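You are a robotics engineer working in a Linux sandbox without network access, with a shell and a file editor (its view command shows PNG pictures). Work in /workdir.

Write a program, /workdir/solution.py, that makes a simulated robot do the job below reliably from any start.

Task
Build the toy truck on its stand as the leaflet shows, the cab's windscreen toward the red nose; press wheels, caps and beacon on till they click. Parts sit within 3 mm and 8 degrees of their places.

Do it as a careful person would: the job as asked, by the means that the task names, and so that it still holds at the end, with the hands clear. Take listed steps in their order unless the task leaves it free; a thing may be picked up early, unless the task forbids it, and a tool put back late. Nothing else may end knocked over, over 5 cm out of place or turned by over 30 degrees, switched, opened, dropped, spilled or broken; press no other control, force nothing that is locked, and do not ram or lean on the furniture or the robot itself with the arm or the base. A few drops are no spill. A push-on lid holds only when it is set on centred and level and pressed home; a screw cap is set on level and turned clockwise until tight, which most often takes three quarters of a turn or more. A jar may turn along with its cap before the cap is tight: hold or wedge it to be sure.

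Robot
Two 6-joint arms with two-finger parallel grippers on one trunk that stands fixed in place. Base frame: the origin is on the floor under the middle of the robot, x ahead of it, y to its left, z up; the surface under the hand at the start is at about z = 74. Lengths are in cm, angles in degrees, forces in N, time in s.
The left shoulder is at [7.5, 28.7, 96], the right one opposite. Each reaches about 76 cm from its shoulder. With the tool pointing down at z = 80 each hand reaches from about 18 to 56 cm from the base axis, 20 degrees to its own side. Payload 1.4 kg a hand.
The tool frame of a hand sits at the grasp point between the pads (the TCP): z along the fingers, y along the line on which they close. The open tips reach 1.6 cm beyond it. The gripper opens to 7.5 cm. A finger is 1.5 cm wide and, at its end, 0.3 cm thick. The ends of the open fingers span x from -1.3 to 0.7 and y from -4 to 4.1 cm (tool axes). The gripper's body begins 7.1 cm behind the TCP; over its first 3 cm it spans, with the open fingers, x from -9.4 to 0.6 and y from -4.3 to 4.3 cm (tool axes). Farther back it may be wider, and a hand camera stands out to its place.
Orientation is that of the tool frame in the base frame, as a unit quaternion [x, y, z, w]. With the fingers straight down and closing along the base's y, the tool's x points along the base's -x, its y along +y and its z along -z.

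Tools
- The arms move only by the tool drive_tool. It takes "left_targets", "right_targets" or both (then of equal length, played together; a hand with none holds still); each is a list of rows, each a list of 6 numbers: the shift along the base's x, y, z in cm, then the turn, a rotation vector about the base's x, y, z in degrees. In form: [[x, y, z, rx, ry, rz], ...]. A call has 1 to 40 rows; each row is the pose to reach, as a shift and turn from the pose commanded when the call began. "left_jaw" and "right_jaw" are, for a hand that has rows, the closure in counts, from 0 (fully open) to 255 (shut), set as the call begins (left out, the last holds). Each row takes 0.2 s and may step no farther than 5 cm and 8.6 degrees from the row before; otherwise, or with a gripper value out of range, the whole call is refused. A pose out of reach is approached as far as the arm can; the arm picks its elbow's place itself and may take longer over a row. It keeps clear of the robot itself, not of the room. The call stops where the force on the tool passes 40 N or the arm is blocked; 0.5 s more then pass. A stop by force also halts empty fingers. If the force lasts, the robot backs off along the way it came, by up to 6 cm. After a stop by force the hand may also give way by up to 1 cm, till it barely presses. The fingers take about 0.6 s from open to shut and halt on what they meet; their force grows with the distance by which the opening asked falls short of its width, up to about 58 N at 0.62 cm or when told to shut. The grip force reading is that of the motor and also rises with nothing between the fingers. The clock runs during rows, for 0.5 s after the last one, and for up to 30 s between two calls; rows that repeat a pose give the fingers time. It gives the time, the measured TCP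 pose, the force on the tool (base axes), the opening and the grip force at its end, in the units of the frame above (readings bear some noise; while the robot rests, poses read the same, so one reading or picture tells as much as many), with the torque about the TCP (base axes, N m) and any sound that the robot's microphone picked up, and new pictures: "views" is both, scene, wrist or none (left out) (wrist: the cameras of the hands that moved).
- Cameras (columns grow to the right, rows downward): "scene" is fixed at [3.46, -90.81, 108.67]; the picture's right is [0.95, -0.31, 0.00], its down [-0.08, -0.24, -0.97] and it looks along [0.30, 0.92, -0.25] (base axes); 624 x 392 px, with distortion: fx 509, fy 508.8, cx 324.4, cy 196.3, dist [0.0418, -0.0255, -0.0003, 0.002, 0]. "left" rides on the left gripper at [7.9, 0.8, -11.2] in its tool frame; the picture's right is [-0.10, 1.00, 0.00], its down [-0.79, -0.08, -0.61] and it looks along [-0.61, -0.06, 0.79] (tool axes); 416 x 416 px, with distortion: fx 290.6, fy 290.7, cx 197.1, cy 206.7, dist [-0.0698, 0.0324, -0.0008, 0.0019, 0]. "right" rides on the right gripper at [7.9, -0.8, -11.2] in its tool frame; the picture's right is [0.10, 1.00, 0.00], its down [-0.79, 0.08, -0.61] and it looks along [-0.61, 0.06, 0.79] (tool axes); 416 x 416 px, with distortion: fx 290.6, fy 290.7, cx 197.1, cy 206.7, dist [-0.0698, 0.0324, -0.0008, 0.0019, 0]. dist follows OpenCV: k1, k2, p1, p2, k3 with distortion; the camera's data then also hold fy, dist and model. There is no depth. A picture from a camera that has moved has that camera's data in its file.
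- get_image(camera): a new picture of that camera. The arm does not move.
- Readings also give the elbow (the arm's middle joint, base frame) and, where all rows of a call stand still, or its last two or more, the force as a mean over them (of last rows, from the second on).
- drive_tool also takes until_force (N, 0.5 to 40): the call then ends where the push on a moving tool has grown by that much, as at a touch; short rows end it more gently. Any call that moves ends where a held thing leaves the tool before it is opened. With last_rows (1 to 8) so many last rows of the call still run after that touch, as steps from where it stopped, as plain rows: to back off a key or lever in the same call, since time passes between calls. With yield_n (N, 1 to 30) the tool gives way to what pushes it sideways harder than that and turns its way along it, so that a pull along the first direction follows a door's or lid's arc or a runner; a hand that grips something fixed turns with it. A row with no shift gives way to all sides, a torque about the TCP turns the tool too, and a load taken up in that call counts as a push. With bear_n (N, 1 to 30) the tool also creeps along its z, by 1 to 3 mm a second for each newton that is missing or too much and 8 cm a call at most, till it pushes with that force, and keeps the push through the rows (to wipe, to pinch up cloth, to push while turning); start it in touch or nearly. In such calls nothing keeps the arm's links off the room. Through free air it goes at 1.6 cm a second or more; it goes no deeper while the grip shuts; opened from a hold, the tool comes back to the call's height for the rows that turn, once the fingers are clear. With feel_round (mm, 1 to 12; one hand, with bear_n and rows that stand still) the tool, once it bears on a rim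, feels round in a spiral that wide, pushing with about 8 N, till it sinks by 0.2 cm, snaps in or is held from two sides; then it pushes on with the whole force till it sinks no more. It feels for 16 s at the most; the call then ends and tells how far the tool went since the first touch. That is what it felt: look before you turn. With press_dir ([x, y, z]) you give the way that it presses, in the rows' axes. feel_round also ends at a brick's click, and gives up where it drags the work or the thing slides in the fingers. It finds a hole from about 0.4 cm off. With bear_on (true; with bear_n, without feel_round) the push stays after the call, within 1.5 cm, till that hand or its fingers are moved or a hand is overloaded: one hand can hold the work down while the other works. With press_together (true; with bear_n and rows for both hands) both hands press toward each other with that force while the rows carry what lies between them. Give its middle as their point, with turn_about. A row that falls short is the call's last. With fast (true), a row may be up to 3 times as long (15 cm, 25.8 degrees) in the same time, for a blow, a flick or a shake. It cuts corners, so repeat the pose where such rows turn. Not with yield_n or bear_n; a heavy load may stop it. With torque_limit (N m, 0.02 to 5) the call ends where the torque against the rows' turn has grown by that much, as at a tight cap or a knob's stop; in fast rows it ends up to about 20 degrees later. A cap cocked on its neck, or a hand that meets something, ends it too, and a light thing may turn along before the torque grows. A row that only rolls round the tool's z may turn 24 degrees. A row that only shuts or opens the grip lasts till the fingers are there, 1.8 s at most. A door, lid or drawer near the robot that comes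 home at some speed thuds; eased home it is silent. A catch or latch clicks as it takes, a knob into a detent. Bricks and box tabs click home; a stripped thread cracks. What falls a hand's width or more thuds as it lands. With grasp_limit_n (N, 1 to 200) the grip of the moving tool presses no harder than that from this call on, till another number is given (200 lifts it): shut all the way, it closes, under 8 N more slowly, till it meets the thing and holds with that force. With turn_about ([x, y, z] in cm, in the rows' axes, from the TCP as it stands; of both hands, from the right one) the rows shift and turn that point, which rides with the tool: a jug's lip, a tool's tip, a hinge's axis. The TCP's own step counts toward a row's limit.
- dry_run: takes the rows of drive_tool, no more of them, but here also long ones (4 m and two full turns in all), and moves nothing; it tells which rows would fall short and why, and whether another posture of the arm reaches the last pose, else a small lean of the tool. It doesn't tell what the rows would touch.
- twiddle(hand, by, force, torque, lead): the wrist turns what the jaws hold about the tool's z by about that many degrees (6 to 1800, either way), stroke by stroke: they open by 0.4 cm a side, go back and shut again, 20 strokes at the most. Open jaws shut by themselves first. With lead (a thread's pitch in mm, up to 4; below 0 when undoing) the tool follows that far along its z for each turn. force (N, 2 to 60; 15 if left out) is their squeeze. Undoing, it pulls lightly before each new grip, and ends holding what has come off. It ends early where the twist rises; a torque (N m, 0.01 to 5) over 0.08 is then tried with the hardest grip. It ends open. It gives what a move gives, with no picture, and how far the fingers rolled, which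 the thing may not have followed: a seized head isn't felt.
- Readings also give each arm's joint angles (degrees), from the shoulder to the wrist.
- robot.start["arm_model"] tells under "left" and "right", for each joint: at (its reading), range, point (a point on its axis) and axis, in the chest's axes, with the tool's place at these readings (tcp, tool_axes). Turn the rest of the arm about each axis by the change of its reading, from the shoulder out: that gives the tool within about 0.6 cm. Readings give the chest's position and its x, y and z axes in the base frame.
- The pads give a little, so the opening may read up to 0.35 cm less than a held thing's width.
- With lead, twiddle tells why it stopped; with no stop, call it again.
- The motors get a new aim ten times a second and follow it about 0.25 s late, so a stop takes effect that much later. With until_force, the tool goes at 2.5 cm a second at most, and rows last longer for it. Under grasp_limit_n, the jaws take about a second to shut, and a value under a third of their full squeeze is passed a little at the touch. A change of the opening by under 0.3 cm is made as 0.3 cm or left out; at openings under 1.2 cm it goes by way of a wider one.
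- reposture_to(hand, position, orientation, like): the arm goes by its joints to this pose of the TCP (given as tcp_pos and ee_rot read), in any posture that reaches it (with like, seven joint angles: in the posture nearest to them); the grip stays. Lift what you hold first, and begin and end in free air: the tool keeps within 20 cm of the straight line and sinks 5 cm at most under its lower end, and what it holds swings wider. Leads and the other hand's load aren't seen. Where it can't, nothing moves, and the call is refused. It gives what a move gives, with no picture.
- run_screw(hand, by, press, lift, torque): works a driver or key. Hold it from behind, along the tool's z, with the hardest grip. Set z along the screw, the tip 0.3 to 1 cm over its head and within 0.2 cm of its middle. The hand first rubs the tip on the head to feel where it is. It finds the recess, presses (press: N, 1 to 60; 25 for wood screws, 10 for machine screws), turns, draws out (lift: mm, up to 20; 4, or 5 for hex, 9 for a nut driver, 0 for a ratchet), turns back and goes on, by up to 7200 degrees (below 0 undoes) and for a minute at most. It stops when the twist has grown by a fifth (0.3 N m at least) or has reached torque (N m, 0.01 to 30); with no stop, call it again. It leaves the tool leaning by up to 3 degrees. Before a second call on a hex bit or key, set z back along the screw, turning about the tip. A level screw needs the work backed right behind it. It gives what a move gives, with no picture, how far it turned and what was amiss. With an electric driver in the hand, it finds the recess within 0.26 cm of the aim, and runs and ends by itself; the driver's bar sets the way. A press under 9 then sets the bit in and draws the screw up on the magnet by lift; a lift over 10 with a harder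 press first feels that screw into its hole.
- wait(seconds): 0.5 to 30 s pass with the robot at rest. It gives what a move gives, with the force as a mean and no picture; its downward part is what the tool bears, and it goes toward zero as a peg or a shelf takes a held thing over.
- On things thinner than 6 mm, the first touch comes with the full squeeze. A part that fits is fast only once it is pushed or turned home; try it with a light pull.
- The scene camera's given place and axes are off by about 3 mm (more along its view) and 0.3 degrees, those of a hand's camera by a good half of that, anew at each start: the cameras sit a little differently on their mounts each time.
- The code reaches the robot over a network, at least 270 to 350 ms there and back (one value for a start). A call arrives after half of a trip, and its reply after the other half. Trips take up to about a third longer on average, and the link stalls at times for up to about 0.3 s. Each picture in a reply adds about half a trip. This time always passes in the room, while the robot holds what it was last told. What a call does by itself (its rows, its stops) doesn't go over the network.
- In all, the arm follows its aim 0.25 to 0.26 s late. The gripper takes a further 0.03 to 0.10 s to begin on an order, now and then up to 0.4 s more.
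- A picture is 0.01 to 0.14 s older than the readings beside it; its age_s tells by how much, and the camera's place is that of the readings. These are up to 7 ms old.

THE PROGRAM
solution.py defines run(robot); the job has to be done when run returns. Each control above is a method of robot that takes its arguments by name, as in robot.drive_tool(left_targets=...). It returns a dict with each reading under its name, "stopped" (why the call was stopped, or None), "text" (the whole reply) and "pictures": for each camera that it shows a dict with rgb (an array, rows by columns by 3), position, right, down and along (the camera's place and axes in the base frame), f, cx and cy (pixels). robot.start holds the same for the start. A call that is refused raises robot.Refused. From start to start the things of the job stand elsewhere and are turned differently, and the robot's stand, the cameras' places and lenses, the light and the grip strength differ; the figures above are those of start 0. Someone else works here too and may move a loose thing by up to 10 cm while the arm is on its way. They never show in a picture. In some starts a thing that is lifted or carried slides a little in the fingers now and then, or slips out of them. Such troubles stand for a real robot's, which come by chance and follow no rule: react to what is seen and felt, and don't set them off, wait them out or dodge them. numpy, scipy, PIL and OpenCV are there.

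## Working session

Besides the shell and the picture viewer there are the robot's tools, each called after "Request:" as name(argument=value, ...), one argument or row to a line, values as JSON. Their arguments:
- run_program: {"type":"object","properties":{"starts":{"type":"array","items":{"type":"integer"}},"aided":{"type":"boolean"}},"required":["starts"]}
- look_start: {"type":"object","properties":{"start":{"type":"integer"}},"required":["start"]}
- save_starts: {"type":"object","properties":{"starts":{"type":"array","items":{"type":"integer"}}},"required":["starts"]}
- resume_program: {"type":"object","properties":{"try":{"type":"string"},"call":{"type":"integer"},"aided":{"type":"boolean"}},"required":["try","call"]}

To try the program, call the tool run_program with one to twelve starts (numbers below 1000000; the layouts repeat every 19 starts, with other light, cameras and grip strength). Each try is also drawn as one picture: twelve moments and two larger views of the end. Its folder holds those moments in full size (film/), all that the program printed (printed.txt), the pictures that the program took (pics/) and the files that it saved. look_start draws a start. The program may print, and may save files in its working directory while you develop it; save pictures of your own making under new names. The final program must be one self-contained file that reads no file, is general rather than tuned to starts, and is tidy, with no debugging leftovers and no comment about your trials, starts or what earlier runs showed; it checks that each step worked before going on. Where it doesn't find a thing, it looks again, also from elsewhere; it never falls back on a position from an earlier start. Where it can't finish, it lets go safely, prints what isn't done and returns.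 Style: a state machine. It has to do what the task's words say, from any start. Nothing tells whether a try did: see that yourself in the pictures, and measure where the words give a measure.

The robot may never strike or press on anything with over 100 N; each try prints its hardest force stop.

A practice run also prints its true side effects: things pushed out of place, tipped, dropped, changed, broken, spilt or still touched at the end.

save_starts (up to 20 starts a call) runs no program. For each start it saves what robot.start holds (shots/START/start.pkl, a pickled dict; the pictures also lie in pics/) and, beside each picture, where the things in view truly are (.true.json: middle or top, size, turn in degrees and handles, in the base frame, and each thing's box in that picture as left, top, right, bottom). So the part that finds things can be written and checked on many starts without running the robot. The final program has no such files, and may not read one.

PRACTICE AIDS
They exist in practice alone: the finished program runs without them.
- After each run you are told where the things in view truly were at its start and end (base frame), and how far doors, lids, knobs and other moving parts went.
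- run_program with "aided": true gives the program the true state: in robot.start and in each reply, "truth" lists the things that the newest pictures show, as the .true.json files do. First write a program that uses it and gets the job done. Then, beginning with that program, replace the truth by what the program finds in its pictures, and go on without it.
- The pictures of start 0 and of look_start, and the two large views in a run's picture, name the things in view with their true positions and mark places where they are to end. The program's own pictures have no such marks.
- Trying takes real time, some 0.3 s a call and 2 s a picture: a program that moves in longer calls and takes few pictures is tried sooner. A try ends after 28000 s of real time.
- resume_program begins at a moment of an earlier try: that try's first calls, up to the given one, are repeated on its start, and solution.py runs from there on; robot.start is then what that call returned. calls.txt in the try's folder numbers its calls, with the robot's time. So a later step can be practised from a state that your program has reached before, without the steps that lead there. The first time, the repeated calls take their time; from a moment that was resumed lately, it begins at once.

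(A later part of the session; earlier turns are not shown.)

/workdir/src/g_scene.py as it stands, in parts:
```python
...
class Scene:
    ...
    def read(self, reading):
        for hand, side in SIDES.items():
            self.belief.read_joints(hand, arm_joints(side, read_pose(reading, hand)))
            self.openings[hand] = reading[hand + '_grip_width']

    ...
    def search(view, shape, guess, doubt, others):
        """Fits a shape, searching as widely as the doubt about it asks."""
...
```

```bash
cd /workdir && cat src/d_vision.py
```

```text
# ---------------------------------------------------------------- vision

MAT_TINT = np.array([-0.42, -0.17, np.log(110)])
MARGIN = 10


def chroma(rgb):
    """Log ratios of red and blue to green."""
    logs = np.log(rgb + 4)
    return logs[..., 0] - logs[..., 1], logs[..., 2] - logs[..., 1]


def colour_shares(rgb):
    """For balanced colours, how far each pixel belongs to each of COLOURS (0 to 1)."""
    a, b = chroma(rgb)
    light = rgb.mean(axis=-1)
    lit = ramp(rgb.max(axis=-1), 22, 40)
    neutral = ramp(np.hypot(a - 0.01, b), 0.2, 0.1)
    shares = {
        'any': np.ones_like(a),
        'mat': ramp(a, -0.12, -0.26) * ramp(b, -0.42, -0.32) * ramp(b, 0.12, 0.0),
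        'wood': ramp(a, -0.16, -0.02) * ramp(a, 0.42, 0.3) * ramp(b, -0.14, -0.22) * ramp(b, -0.7, -0.55) * lit,
        'red': ramp(a, 0.3, 0.5) * ramp(b + 0.15 * a, -0.36, -0.2) * lit,
        'orange': ramp(a, 0.24, 0.38) * ramp(b + 0.15 * a, -0.2, -0.36) * lit,
        'yellow': ramp(b, -0.45, -0.65) * ramp(a, -0.2, -0.05) * ramp(a, 0.42, 0.3) * lit,
        'blue': ramp(b, 0.1, 0.28) * ramp(a, -0.03, -0.16),
        'green': ramp(b, -0.27, -0.4) * ramp(a, -0.25, -0.42) * lit,
        'white': neutral * ramp(light, 45, 80),
        'bright': neutral * ramp(light, 90, 115),
        'grey': ramp(np.hypot(a + 0.05, b), 0.26, 0.14) * ramp(light, 25, 45),
        'black': ramp(np.hypot(a, b), 0.34, 0.18) * ramp(light, 100, 75),
    }
    return np.stack([shares[name] for name in COLOURS], axis=-1).astype(np.float32)


class Lens:
    """Takes distortion, colour cast and exposure out of one camera's pictures, going by the green mat."""

    def __init__(self, picture):
        height, width = picture['rgb'].shape[:2]
        self.f = picture['f']
        self.centre = np.array([picture['cx'], picture['cy']]) + MARGIN
        given = np.array([[self.f, 0, picture['cx']], [0, picture.get('fy', self.f), picture['cy']], [0, 0, 1]])
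        ideal = np.array([[self.f, 0, self.centre[0]], [0, self.f, self.centre[1]], [0, 0, 1]])
        self.size = (width + 2 * MARGIN, height + 2 * MARGIN)
        self.maps = cv2.initUndistortRectifyMap(given, np.array(picture.get('dist', np.zeros(5)), float), None,
                                                ideal, self.size, cv2.CV_32FC1)
        self.inside = ((self.maps[0] > 3) & (self.maps[0] < width - 4)
                       & (self.maps[1] > 3) & (self.maps[1] < height - 4))
        self.casts = []

    def develop(self, picture):
        rgb = cv2.remap(picture['rgb'].astype(np.float32), *self.maps, cv2.INTER_CUBIC,
                        borderMode=cv2.BORDER_REPLICATE).clip(0, 255)
        coarse = cv2.resize(rgb, None, fx=0.25, fy=0.25, interpolation=cv2.INTER_AREA)
        a, b = chroma(coarse)
        on_mat = (a < -0.22) & (coarse[..., 1] > 50) & (np.abs(b + 0.17) < 0.22)
        if on_mat.mean() > 0.04:
            self.casts.append([np.median(a[on_mat]), np.median(b[on_mat]), np.log(np.percentile(coarse[on_mat, 1], 80))])
        red, blue, light = np.median(self.casts[-15:], axis=0) - MAT_TINT if self.casts else np.zeros(3)
        return rgb * np.exp(-light - np.array([red, 0, blue])).astype(np.float32)


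class View:
    """A picture and the pose of its camera."""

    def __init__(self, lens, picture, camera):
        self.lens, self.camera = lens, camera
        self.rgb = lens.develop(picture)
        self.smooth = cv2.GaussianBlur(self.rgb, (0, 0), 0.6)
        self.shares = colour_shares(self.smooth)
        light = np.log(self.rgb.clip(0).sum(axis=2) + 10)
        self.ridges = cv2.GaussianBlur(light, (0, 0), 0.7) - cv2.GaussianBlur(light, (0, 0), 1.6)
        self.bare = cv2.erode(colour_shares(cv2.blur(self.rgb, (5, 5)))[..., COLOURS.index('mat')], np.ones((5, 5)))

    def share(self, colour):
        return self.shares[..., COLOURS.index(colour)]

    def project(self, points):
        local = apply(inverse(self.camera), points)
        return self.lens.centre + self.lens.f * local[..., :2] / np.maximum(local[..., 2:], 0.5)

    def rays(self, pixels):
        flat = (np.asarray(pixels, float) - self.lens.centre) / self.lens.f
        return unit(np.concatenate([flat, np.ones_like(flat[..., :1])], axis=-1)) @ self.camera[:3, :3].T

    def on_level(self, pixels, height):
        rays, eye = self.rays(pixels), self.camera[:3, 3]
        return eye + rays * (height - eye[2]) / np.minimum(rays[..., 2:], -1e-3)

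    def sees(self, points, others=()):
        """Which points lie in the picture with nothing known in front of them."""
        pixels = np.round(self.project(points)).astype(int)
        seen = ((pixels >= 0) & (pixels < self.lens.size)).all(axis=1)
        seen &= (points - self.camera[:3, 3]) @ self.camera[:3, 2] > 1
        seen[seen] = self.lens.inside[pixels[seen, 1], pixels[seen, 0]]
        eye = self.camera[:3, 3]
        rays = unit(points - eye)
        for shape, frame in others:
            to_middle = apply(frame, shape.middle) - eye
            near = seen & (to_middle @ to_middle - (rays @ to_middle) ** 2 < (shape.radius + 0.2) ** 2)
            if near.any():
                back = inverse(frame)
                seen[near] = ~shape.hides(apply(back, eye), apply(back, points[near]), grow=0.05, short=0.2)
        return seen


def sample(image, pixels):
    return cv2.remap(image, pixels[..., 0].astype(np.float32), pixels[..., 1].astype(np.float32),
                     cv2.INTER_LINEAR, borderMode=cv2.BORDER_REPLICATE)


class Edges:
    """The edge points of a shape that a view should show, and what it shows across each of them."""

    STEP = 0.5

    def __init__(self, view, shape, frame, reach, others=()):
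        self.view = view
        eye = apply(inverse(frame), view.camera[:3, 3])
        sight = eye - shape.points
        left, right = (sight * shape.left).sum(axis=1) > 0, (sight * shape.right).sum(axis=1) > 0
        index = np.flatnonzero((left != right) | (left & shape.sharp))
        index = index[view.sees(apply(frame, shape.points[index]), others)]
        if len(index):
            index = index[~shape.hides(eye, shape.points[index], grow=-0.01)]
        self.points, self.weights = shape.points[index], shape.weights[index]
        if not len(index):
            return
        self.pixels = view.project(apply(frame, self.points))
        along = view.project(apply(frame, self.points + 0.01 * shape.tangents[index])) - self.pixels
        along = unit(along)
        rightward = np.c_[-along[:, 1], along[:, 0]]
        left, right = left[index], right[index]
        self.normals = np.where(left[:, None], rightward, -rightward)
        inner = np.where(left, shape.colours[index, 0], shape.colours[index, 1])
        outer = np.where(left & right, shape.colours[index, 1], -1)
        beside = view.rays(self.pixels + 1.5 * self.normals) @ frame[:3, :3]
        before_own = outer < 0
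        before_own[before_own] = shape.hides(eye, eye + 200 * beside[before_own])
        outer[before_own] = 0
        self.telling = np.where((outer < 0) & (inner > 0) | shape.telling[index], 1.0, 0.1) * self.weights
        self.telling[inner == COLOURS.index('black')] *= 0.35
        self.along, self.inner, self.outer = along, inner, outer
        if reach:
            self.scan(reach)

    def best_shifts(self, radius, count=1):
        """The shifts (px) of all points together at which the colours beside them suit best."""
        chosen = np.flatnonzero((self.inner > 0) & (self.telling > 0.5 * self.weights))
        chosen = chosen[::max(1, len(chosen) // 250)]
        if not len(chosen):
            return np.zeros((1, 2))
        steps = np.arange(-int(radius / 2), int(radius / 2) + 1) * 2
        shifts = np.stack(np.meshgrid(steps, steps), axis=-1).reshape(-1, 2)
        shares = []
        for side in (-2.5, 2.5):
            pixels = np.round(self.pixels[chosen] + side * self.normals[chosen]).astype(int) + shifts[:, None]
            pixels = pixels.clip(0, np.array(self.view.lens.size) - 1)
            shares.append(self.view.shares[pixels[..., 1], pixels[..., 0], self.inner[chosen]])
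        scores = (shares[0] * (1 - shares[1])) @ self.weights[chosen] * (1 - 0.1 * (shifts ** 2).sum(axis=1) / radius ** 2)
        best = []
        for _ in range(count):
            best.append(shifts[scores.argmax()])
            scores[np.linalg.norm(shifts - best[-1], axis=1) < 7] = -1
        return np.array(best)

    def scan(self, reach):
        """Finds the colour steps across each point and rates how well they suit its faces."""
        along, inner, outer = self.along, self.inner, self.outer
        pad = 5
        steps = np.arange(-int(reach / self.STEP) - pad, int(reach / self.STEP) + pad + 1) * self.STEP
        line = self.pixels[:, None] + steps[None, :, None] * self.normals[:, None]
        rgb = sum(sample(self.view.rgb, line + k * along[:, None]) for k in (-1, 0, 1)) / 3
        change = rgb[:, 4:] + rgb[:, 3:-1] - rgb[:, 1:-3] - rgb[:, :-4]
        level = cv2.blur(rgb.mean(axis=2), (13, 1))[:, 2:-2] + 25
        grey = change.mean(axis=2)
        strength = np.sqrt(0.5 * grey ** 2 + 1.5 * ((change - grey[..., None]) ** 2).sum(axis=2))
        before, here, after = (strength[:, pad - 2 + k:strength.shape[1] - pad + 2 + k] for k in (-1, 0, 1))
        bend = np.minimum(before - 2 * here + after, -1e-6)
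        self.offsets = steps[pad:-pad] + self.STEP * np.clip(0.5 * (before - after) / bend, -0.5, 0.5)
        contrast = here / level[:, pad - 2:level.shape[1] - pad + 2]
        column, row = np.moveaxis(np.round(line).astype(int).clip(0, np.array(self.view.lens.size) - 1), -1, 0)
        own, other = (self.view.shares[row, column, colour[:, None]] for colour in (inner, np.maximum(outer, 0)))
        middle = rgb.shape[1] // 2
        self.telling = self.telling * (0.15 + 0.85 * ramp(rgb[:, middle - 5:middle + 6].max(axis=(1, 2)), 35, 75))
        count = here.shape[1]
        within = np.maximum(own[:, :count], own[:, 2:count + 2])
        beyond = np.where((outer < 0)[:, None], 1 - 0.85 * np.minimum(own[:, -count:], own[:, -count - 2:-2]),
                          np.maximum(other[:, -count:], other[:, -count - 2:-2]))
        beyond = np.where(((inner == 0) & (outer < 0))[:, None], 1, beyond)
        self.steps = ((here >= before) & (here > after)) * ramp(contrast, 0.05, 0.3)
        self.ratings = self.steps * (0.15 + 0.85 * within * beyond)

    def found(self, frame):
        """Per point: how clear a step, of whatever colours, lies within a pixel of it."""
        moved = ((self.view.project(apply(frame, self.points)) - self.pixels) * self.normals).sum(axis=1)
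        return (np.minimum(2 * self.steps, 1) * ramp(np.abs(self.offsets - moved[:, None]), 1.1, 0.6)).max(axis=1)

    def match(self, frame, width):
        """Per point: how far the best step lies from it (px), its rating, and the gain of a twist."""
        world = apply(frame, self.points)
        moved = ((self.view.project(world) - self.pixels) * self.normals).sum(axis=1)
        gaps = self.offsets - moved[:, None]
        ratings = self.ratings / (1 + (gaps / width) ** 2) ** 2
        best = np.arange(len(gaps)), ratings.argmax(axis=1)
        local = apply(inverse(self.view.camera), world)
        depth = local[:, 2:]
        slope = np.c_[self.normals, -(self.normals * local[:, :2]).sum(axis=1, keepdims=True) / depth]
        slope = (self.view.lens.f * slope / depth) @ self.view.camera[:3, :3].T
        return gaps[best], ratings[best], np.c_[slope, np.cross(world - frame[:3, 3], slope)]


class Lines(Edges):
    """The stretches of the mat's grid that a view should show, and the bright ridges across each of them."""

    def __init__(self, view, grid, frame, reach, others=()):
        self.view = view
        ends = view.project(apply(frame, grid.spots[:, [0, -1]]))
        normals = unit((ends[:, 1] - ends[:, 0])[:, ::-1] * [-1, 1])
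        beside = view.project(apply(frame, grid.points + np.cross(EZ, grid.tangents))) - ends.mean(axis=1)
        telling = ramp(np.abs((beside * normals).sum(axis=1)), 5, 11) * ramp(np.linalg.norm(ends[:, 1] - ends[:, 0], axis=1), 4, 20)
        index = np.flatnonzero((telling > 0.15) & view.sees(apply(frame, grid.points)))
        index = index[view.sees(apply(frame, grid.spots[index, ::8].reshape(-1, 3)), others).reshape(-1, 3).all(axis=1)]
        if len(index):
            index = index[sample(view.bare, view.project(apply(frame, grid.spots[index]))).min(axis=1) > 0.5]
        self.points, self.spots, self.lengthwise = grid.points[index], grid.spots[index], grid.tangents[index, 0] > 0
        self.trace, self.normals, self.telling = view.project(apply(frame, self.spots)), normals[index], telling[index]
        self.pixels, self.weights = self.trace[:, 8], 6 * self.telling
        if reach and len(index):
            self.scan(reach)

    def ridges(self, pixels):
        """The mean ridge along each stretch, for pixels by stretch, spot and step."""
        return sample(self.view.ridges, pixels.reshape(len(pixels), -1, 2)).reshape(pixels.shape[:3]).mean(axis=1)

    def nearest_shift(self, frame):
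        """The shift of the grid in its plane, by half a square at most, that lays it on the ridges."""
        shift, steps = np.zeros(3), np.linspace(-1, 1, 51)
        for across, chosen in ((EX, ~self.lengthwise), (EY, self.lengthwise)):
            if chosen.any():
                spots = apply(frame, self.spots[chosen][:, :, None] + steps[:, None] * across)
                profile = self.telling[chosen] @ self.ridges(self.view.project(spots)).clip(0, 0.03) ** 2
                shift += across * steps[cv2.GaussianBlur(profile[None], (0, 1), 2.5).argmax()]
        return shift

    def contrast(self):
        """How far the ridges on the lines stand out from the grain beside them, for the fainter way of lines."""
        profiles = self.ridges(self.trace[:, :, None] + np.array([0, -6, -4, 4, 6])[:, None] * self.normals[:, None, None])
        ways = [way for way in (self.lengthwise, ~self.lengthwise) if way.sum() > 3]
        ridge = min((np.average(profiles[way, 0].clip(-0.03, 0.03), weights=self.telling[way]) for way in ways), default=0)
        return ridge / (1.5 * np.median(np.abs(profiles[:, 1:])))

    def scan(self, reach):
        steps = np.arange(-int(reach / self.STEP) - 1, int(reach / self.STEP) + 2) * self.STEP
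        profiles = self.ridges(self.trace[:, :, None] + steps[:, None] * self.normals[:, None, None])
        before, here, after = profiles[:, :-2], profiles[:, 1:-1], profiles[:, 2:]
        bend = np.minimum(before - 2 * here + after, -1e-9)
        self.offsets = steps[1:-1] + self.STEP * np.clip(0.5 * (before - after) / bend, -0.5, 0.5)
        self.steps = self.ratings = ((here >= before) & (here > after)) * ramp(here, 0.004, 0.016) * ramp(here, 0.16, 0.1)


def scanner(shape):
    return Lines if shape is GRID else Edges


class Fit:
    """The pose of a shape that best suits the edges in some views and a prior guess.

    quality is the share of the expected edge that was found with its colours, and support its amount;
    match is the share that was found with any colours.
    """

    NOISE = 1.0

    def __init__(self, shape, guess, covariance, views, others=(), widths=(6, 3, 1.5, 0.8), start=None):
        self.frame = guess if start is None else start
        prior = np.linalg.inv(covariance)
        self.information = np.zeros((6, 6))
        self.quality = self.match = self.support = self.expected = 0.0
        for width in widths:
            scans = [scanner(shape)(view, shape, self.frame, 2 * width + 1.5, others) for view in views]
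            scans = [scan for scan in scans if len(scan.points)]
            if not scans:
                break
            for _ in range(4):
                gaps, ratings, gains = (np.concatenate(part) for part in
                                        zip(*(scan.match(self.frame, width) for scan in scans)))
                shares = np.concatenate([scan.weights for scan in scans])
                weights = shares * ratings / (self.NOISE ** 2 + 0.25 * width ** 2)
                self.information = gains.T @ (gains * weights[:, None])
                pull = gains.T @ (weights * gaps) + prior @ twist_between(self.frame, guess)
                self.frame = twisted(self.frame, np.linalg.solve(self.information + prior, pull))
            telling = np.concatenate([scan.telling for scan in scans])
            self.support, self.expected = (telling * ratings).sum(), telling.sum()
            self.quality = self.support / self.expected
            self.match = telling @ np.concatenate([scan.found(self.frame) for scan in scans]) / self.expected
        self.covariance = np.linalg.inv(self.information + prior)
        change = twist_between(guess, self.frame)
        self.pull = prior @ change
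        self.surprise = change @ self.pull



def silhouette(view, shape, frame, mask, value, corner=(0, 0), rim=0):
    """Paints a shape's outline into a mask whose first pixel lies at the given corner."""
    for solid in shape.solids:
        corners = apply(frame, solid.corners)
        depths = (corners - view.camera[:3, 3]) @ view.camera[:3, 2] - 2
        front, back = corners[depths > 0], corners[depths <= 0]
        if len(front):
            shares = depths[depths > 0, None] / (depths[depths > 0, None] - depths[depths <= 0])
            cuts = front[:, None] + shares[..., None] * (back - front[:, None])
            pixels = view.project(np.r_[front, cuts.reshape(-1, 3)]) - corner
            hull = cv2.convexHull(np.round(4 * pixels).astype(np.int32))
            cv2.fillConvexPoly(mask, hull, value, shift=2)
            if rim:
                cv2.polylines(mask, [hull], True, value, rim, shift=2)


class Patch:
    """The part of a picture round a pixel that has the colours of one kind of part."""

    def __init__(self, view, kind, pixel, others):
        self.view, self.kind, self.shape = view, kind, kind.shape
        radius = 1.7 * kind.shape.radius * view.lens.f / np.linalg.norm(view.on_level(pixel, MAT_LEVEL + 1) - view.camera[:3, 3])
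        pixel = np.clip(pixel, 0, np.array(view.lens.size) - 1)
        self.corner = np.maximum(np.round(pixel - radius - 4), 0).astype(int)
        window = tuple(slice(low, int(middle + radius + 5)) for low, middle in zip(self.corner[::-1], pixel[::-1]))
        self.clear = view.lens.inside[window].astype(np.uint8)
        for shape, frame in others:
            if shape.radius < 20 or shape is LEAFLET.shape and kind.colour == 'bright':
                silhouette(view, shape, frame, self.clear, 0, self.corner)
        self.own = np.max([view.share(colour)[window] for colour in kind.colours], axis=0) * self.clear
        key = ((view.share(kind.colour)[window] > 0.5) * self.clear).astype(np.uint8)
        count, labels, stats, middles = cv2.connectedComponentsWithStats(key)
        apart = np.linalg.norm(middles[1:] + self.corner - pixel, axis=1) - np.sqrt(stats[1:, cv2.CC_STAT_AREA])
        self.key = labels == (1 + apart.argmin() if count > 1 else -1)
        self.pixels = np.moveaxis(np.mgrid[:self.clear.shape[0], :self.clear.shape[1]][::-1], 0, -1) + self.corner
        self.near = (np.linalg.norm(self.pixels - pixel, axis=-1) < 0.84 * radius) & (self.clear > 0)
        self.rgb = np.dstack([view.rgb[window], self.own * (0 if kind.colour == 'bright' else 200)])

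    def overlap(self, frame):
        """How well the shape at this pose covers the patch, and the patch fills it (0 to 1)."""
        mask = np.zeros(self.clear.shape, np.uint8)
        silhouette(self.view, self.shape, frame, mask, 1, self.corner)
        mask = (mask & self.clear) > 0
        return self.own[mask].sum() / (mask.sum() + (self.key & ~mask).sum() + 1)

    def shading(self, frame):
        """The share of the variation round the pixel that a softly lit sleeve at this pose explains."""
        back, planes = inverse(frame), self.shape.solids[0].planes
        eye, rays = apply(back, self.view.camera[:3, 3]), self.view.rays(self.pixels) @ back[:3, :3].T
        rates = rays @ planes[:, :3].T
        crossings = -(planes[:, :3] @ eye + planes[:, 3]) / np.where(np.abs(rates) < 1e-9, 1e-9, rates)
        entries = np.where(rates < 0, crossings, 0)
        depths = entries.max(axis=-1, keepdims=True)
        hit = depths < np.where(rates >= 0, crossings, 999).min(axis=-1, keepdims=True)
        hole = np.linalg.norm((eye + depths * rays)[..., :2], axis=-1) < 0.26
        terms = hit * np.dstack([hit, planes[entries.argmax(axis=-1), :3], hole])
        terms, rgb = cv2.GaussianBlur(terms.astype(np.float32), (0, 0), 0.8)[self.near], self.rgb[self.near]
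        if len(rgb) < 50:
            return 0.0
        terms, rgb = terms - terms.mean(axis=0), rgb - rgb.mean(axis=0)
        damping = np.diag([1, *[1 + 0.01 * hit.sum()] * 3, 1])
        rest = rgb - terms @ np.linalg.solve(terms.T @ terms + damping, terms.T @ rgb)
        return 1 - (rest ** 2).sum() / ((rgb ** 2).sum() + 1)

    def rate(self, fit):
        """Gives a fit its merit. A small sleeve's outline says little about how it lies, so its shading counts too."""
        fit.overlap = self.overlap(fit.frame)
        fit.bonus = self.shading(fit.frame) - 0.85 if self.kind in SLEEVES else 0
        fit.merit = fit.quality + fit.overlap + 5 * fit.bonus
        return fit.merit

    def filling(self, frame):
        """The share of what shows of the shape at this pose that has its colours."""
        mask = np.zeros(self.clear.shape, np.uint8)
        silhouette(self.view, self.shape, frame, mask, 1, self.corner)
        mask = (mask & self.clear) > 0
        return (self.own[mask].sum() + 20) / (mask.sum() + 20)
```

```bash
cd /workdir && cat t74.py && echo ---- && cat t69.py && echo ---- && ls t7*.py t6[5-9].py && cat t70.py | head -30; echo ----; cat src/a_geom.py | grep -n "^def " ; cat ed.py
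```

```text
from ck import *
import ck as CK
data=pickle.load(open('ends.pkl','rb')); rows=[]; last=None
for run,n,state,cur,frame in data:
    if cur=='cab': continue
    if run!=last: CK._LOGS.clear(); last=run
    v=getview(run,n); kind=KINDS[cur]; reach=kind.shape.half[2]
    facing=unit(v.camera[:3,3]-frame[:3,3])@frame[:3,2]
    spots=[np.c_[circle(r,count=10),np.full(10,np.sign(facing)*reach)] for r in (0.08,0.5)]
    pts=apply(frame,np.concatenate(spots)); others=[(k.shape,f) for k,f in v.things if np.linalg.norm(f[:3,3]-frame[:3,3])>1e-6]+[(finger_shape(round(v.opening,1)),v.tool)]
    if abs(facing)<0.3 or not v.sees(pts,others).all(): continue
    light=sample(v.smooth,v.project(pts)[None])[0].max(axis=1); old=np.median(light[:10])/np.median(light[10:])
    # new: darkest spot near the middle against the ring round that spot
    offs=np.r_[[[0,0]],circle(0.1,count=6),circle(0.2,count=10)]; rs=[]
    for o in offs:
        sp=[np.c_[circle(r,*o,count=10),np.full(10,np.sign(facing)*reach)] for r in (0.08,0.42)]
        l=sample(v.smooth,v.project(apply(frame,np.concatenate(sp)))[None])[0].max(axis=1); rs.append(l[:10].mean()/np.percentile(l[10:],25))
    c=v.project(apply(frame,(0,0,np.sign(facing)*reach))); dist=np.linalg.norm(v.camera[:3,3]-frame[:3,3]); h=int(1.3*v.lens.f/dist)
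    crop=cv2.resize(cv2.getRectSubPix(np.clip(v.rgb,0,255).astype(np.uint8),(2*h,2*h),tuple(map(float,c))),(64,64),interpolation=cv2.INTER_CUBIC)
    rows.append((run,n,state,cur,facing,old,min(rs),dist,crop))
pickle.dump(rows,open('ends2.pkl','wb'))
for cur in ('cap','beacon','wheel'):
    for st in ('study','bring'):
        r=[x for x in rows if x[3]==cur and x[2]==st]; print(cur,st,len(r),np.histogram([x[6] for x in r],[0,.3,.4,.5,.6,.7,.75,.8,.85,.9,.95,2])[0],np.histogram([x[5] for x in r],[0,.3,.4,.5,.6,.7,.75,.8,.85,.9,.95,2])[0])
amb=sorted([x for x in rows if 0.45<x[6]<0.92 or 0.5<x[5]<0.85],key=lambda x:x[6])[:60]; ims=[]
for x in amb:
    im=np.zeros((92,104,3),np.uint8); im[28:,20:84]=x[8]; cv2.putText(im,'%.2f o%.2f'%(x[6],x[5]),(0,11),0,0.42,(255,255,0),1); cv2.putText(im,'f%.2f %s %s'%(x[4],x[2][0],x[3][0]),(0,24),0,0.42,(255,255,255),1); ims.append(im)
from PIL import Image
while len(ims)%12: ims.append(np.zeros_like(ims[0]))
Image.fromarray(np.vstack([np.hstack(ims[i:i+12]) for i in range(0,len(ims),12)])).save('v/a.png')
----
from ck import *
import sys
ims=[]
for a in sys.argv[1:]:
    run,n=a.split(':'); run=run.replace('_','_start'); v=getview(run,int(n))
    if not any(k is LEAFLET for k,f in v.things): v2=getview(run,int(n)+2); L=[f for k,f in v2.things if k is LEAFLET]
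    else: L=[f for k,f in v.things if k is LEAFLET]
    ims.append(draw(v,[(LEAFLET.shape,L[0])],0.78,None,text=a))
sheet(ims,'v/a.png',4,1)
----
t65.py
t66.py
t67.py
t68.py
t69.py
t7.py
t70.py
t71.py
t72.py
t73.py
t74.py
t75.py
from ck import *
job,st=ck('020_start9',343); h=job.hand
room=h.room()
for n in (339,340,341,342,343):
    r=records('runs/020_start9/log.pkl')[n][2]; j=arm_joints(-1,read_pose(r,'right')); T=job.scene.belief.tool_at('right',j)
    print(n,round(room.hand_gap(T,4.1),2),apply(T,(7.9,-0.78,-11.3)).round(1),T[:3,2].round(2))
----
21:def unit(v):
26:def turn(axis, angle=1.0):
31:def rotvec(matrix):
39:def pose(position=(0, 0, 0), rotation=None):
47:def flat_pose(x, y, z, yaw):
51:def yaw_of(frame):
55:def inverse(frame):
59:def apply(frame, points):
63:def shifted(frame, offset):
67:def twisted(frame, twist):
72:def twist_between(start, end):
76:def about(point, rotation):
81:def swing(source, target):
90:def axes_from(y_axis, z_axis):
97:def angle_between(a, b):
101:def spread(shift, rotation, axes=None):
108:def ramp(value, zero, one):
import glob
def path(f): return f if f.startswith('/') else glob.glob('/workdir/src/'+f+'*')[0]
def sub(f,a,b):
    f=path(f); s=open(f).read(); assert s.count(a)==1,(f,s.count(a),a); open(f,'w').write(s.replace(a,b))
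def between(f,a,b,new):
    f=path(f); s=open(f).read(); assert s.count(a)==1,(f,s.count(a),a); i=s.index(a); j=s.index(b,i) if b else len(s); open(f,'w').write(s[:i]+new+s[j:])
```

```bash
cd /workdir && cat > t76.py <<'E'
import re,glob,numpy as np
for run in sorted(glob.glob('runs/020_start*')):
    L=open(run+'/notes.txt').read().split('\n'); on=False; q=[]; c=[]
    for l in L:
        if 'I sits deck' in l: on=True
        if on:
            m=re.search(r'dec:(\d+),(\d+)/(\d+)/(\d+)',l)
            if m and int(m[1])>0 and int(m[3])*100/int(m[1])>60: q.append(int(m[1]))
            m=re.search(r'cha:(\d+),(\d+)/(\d+)/(\d+)',l)
            if m and int(m[1])>0 and int(m[3])*100/int(m[1])>60: c.append(int(m[1]))
    if q: print(run,len(q),np.percentile(q,[0,5,25,50,75,95]),len(c),np.percentile(c,[5,50,95]))
E
python3 t76.py
```

```text
runs/020_start0 233 [ 1.  3.  8. 11. 17. 61.] 116 [18.75 27.   50.  ]
runs/020_start10 79 [ 8.  10.9 16.  19.  48.5 59.2] 31 [ 6.  13.  34.5]
runs/020_start11 53 [34. 48. 51. 56. 60. 64.] 43 [29.  41.  50.9]
runs/020_start12 44 [42.   48.15 53.5  58.   64.   68.85] 29 [25.  39.  58.8]
runs/020_start13 61 [43. 44. 53. 58. 65. 66.] 46 [29. 37. 45.]
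runs/020_start14 77 [42.  44.8 50.  54.  61.  67.2] 40 [25. 33. 38.]
runs/020_start3 53 [40.  46.6 50.  54.  57.  60.4] 23 [29. 41. 50.]
runs/020_start4 95 [ 8.  35.4 49.  52.  56.  67.3] 57 [21.4 35.  45. ]
runs/020_start5 66 [38.   42.25 45.   50.5  58.75 67.25] 55 [28. 37. 44.]
```

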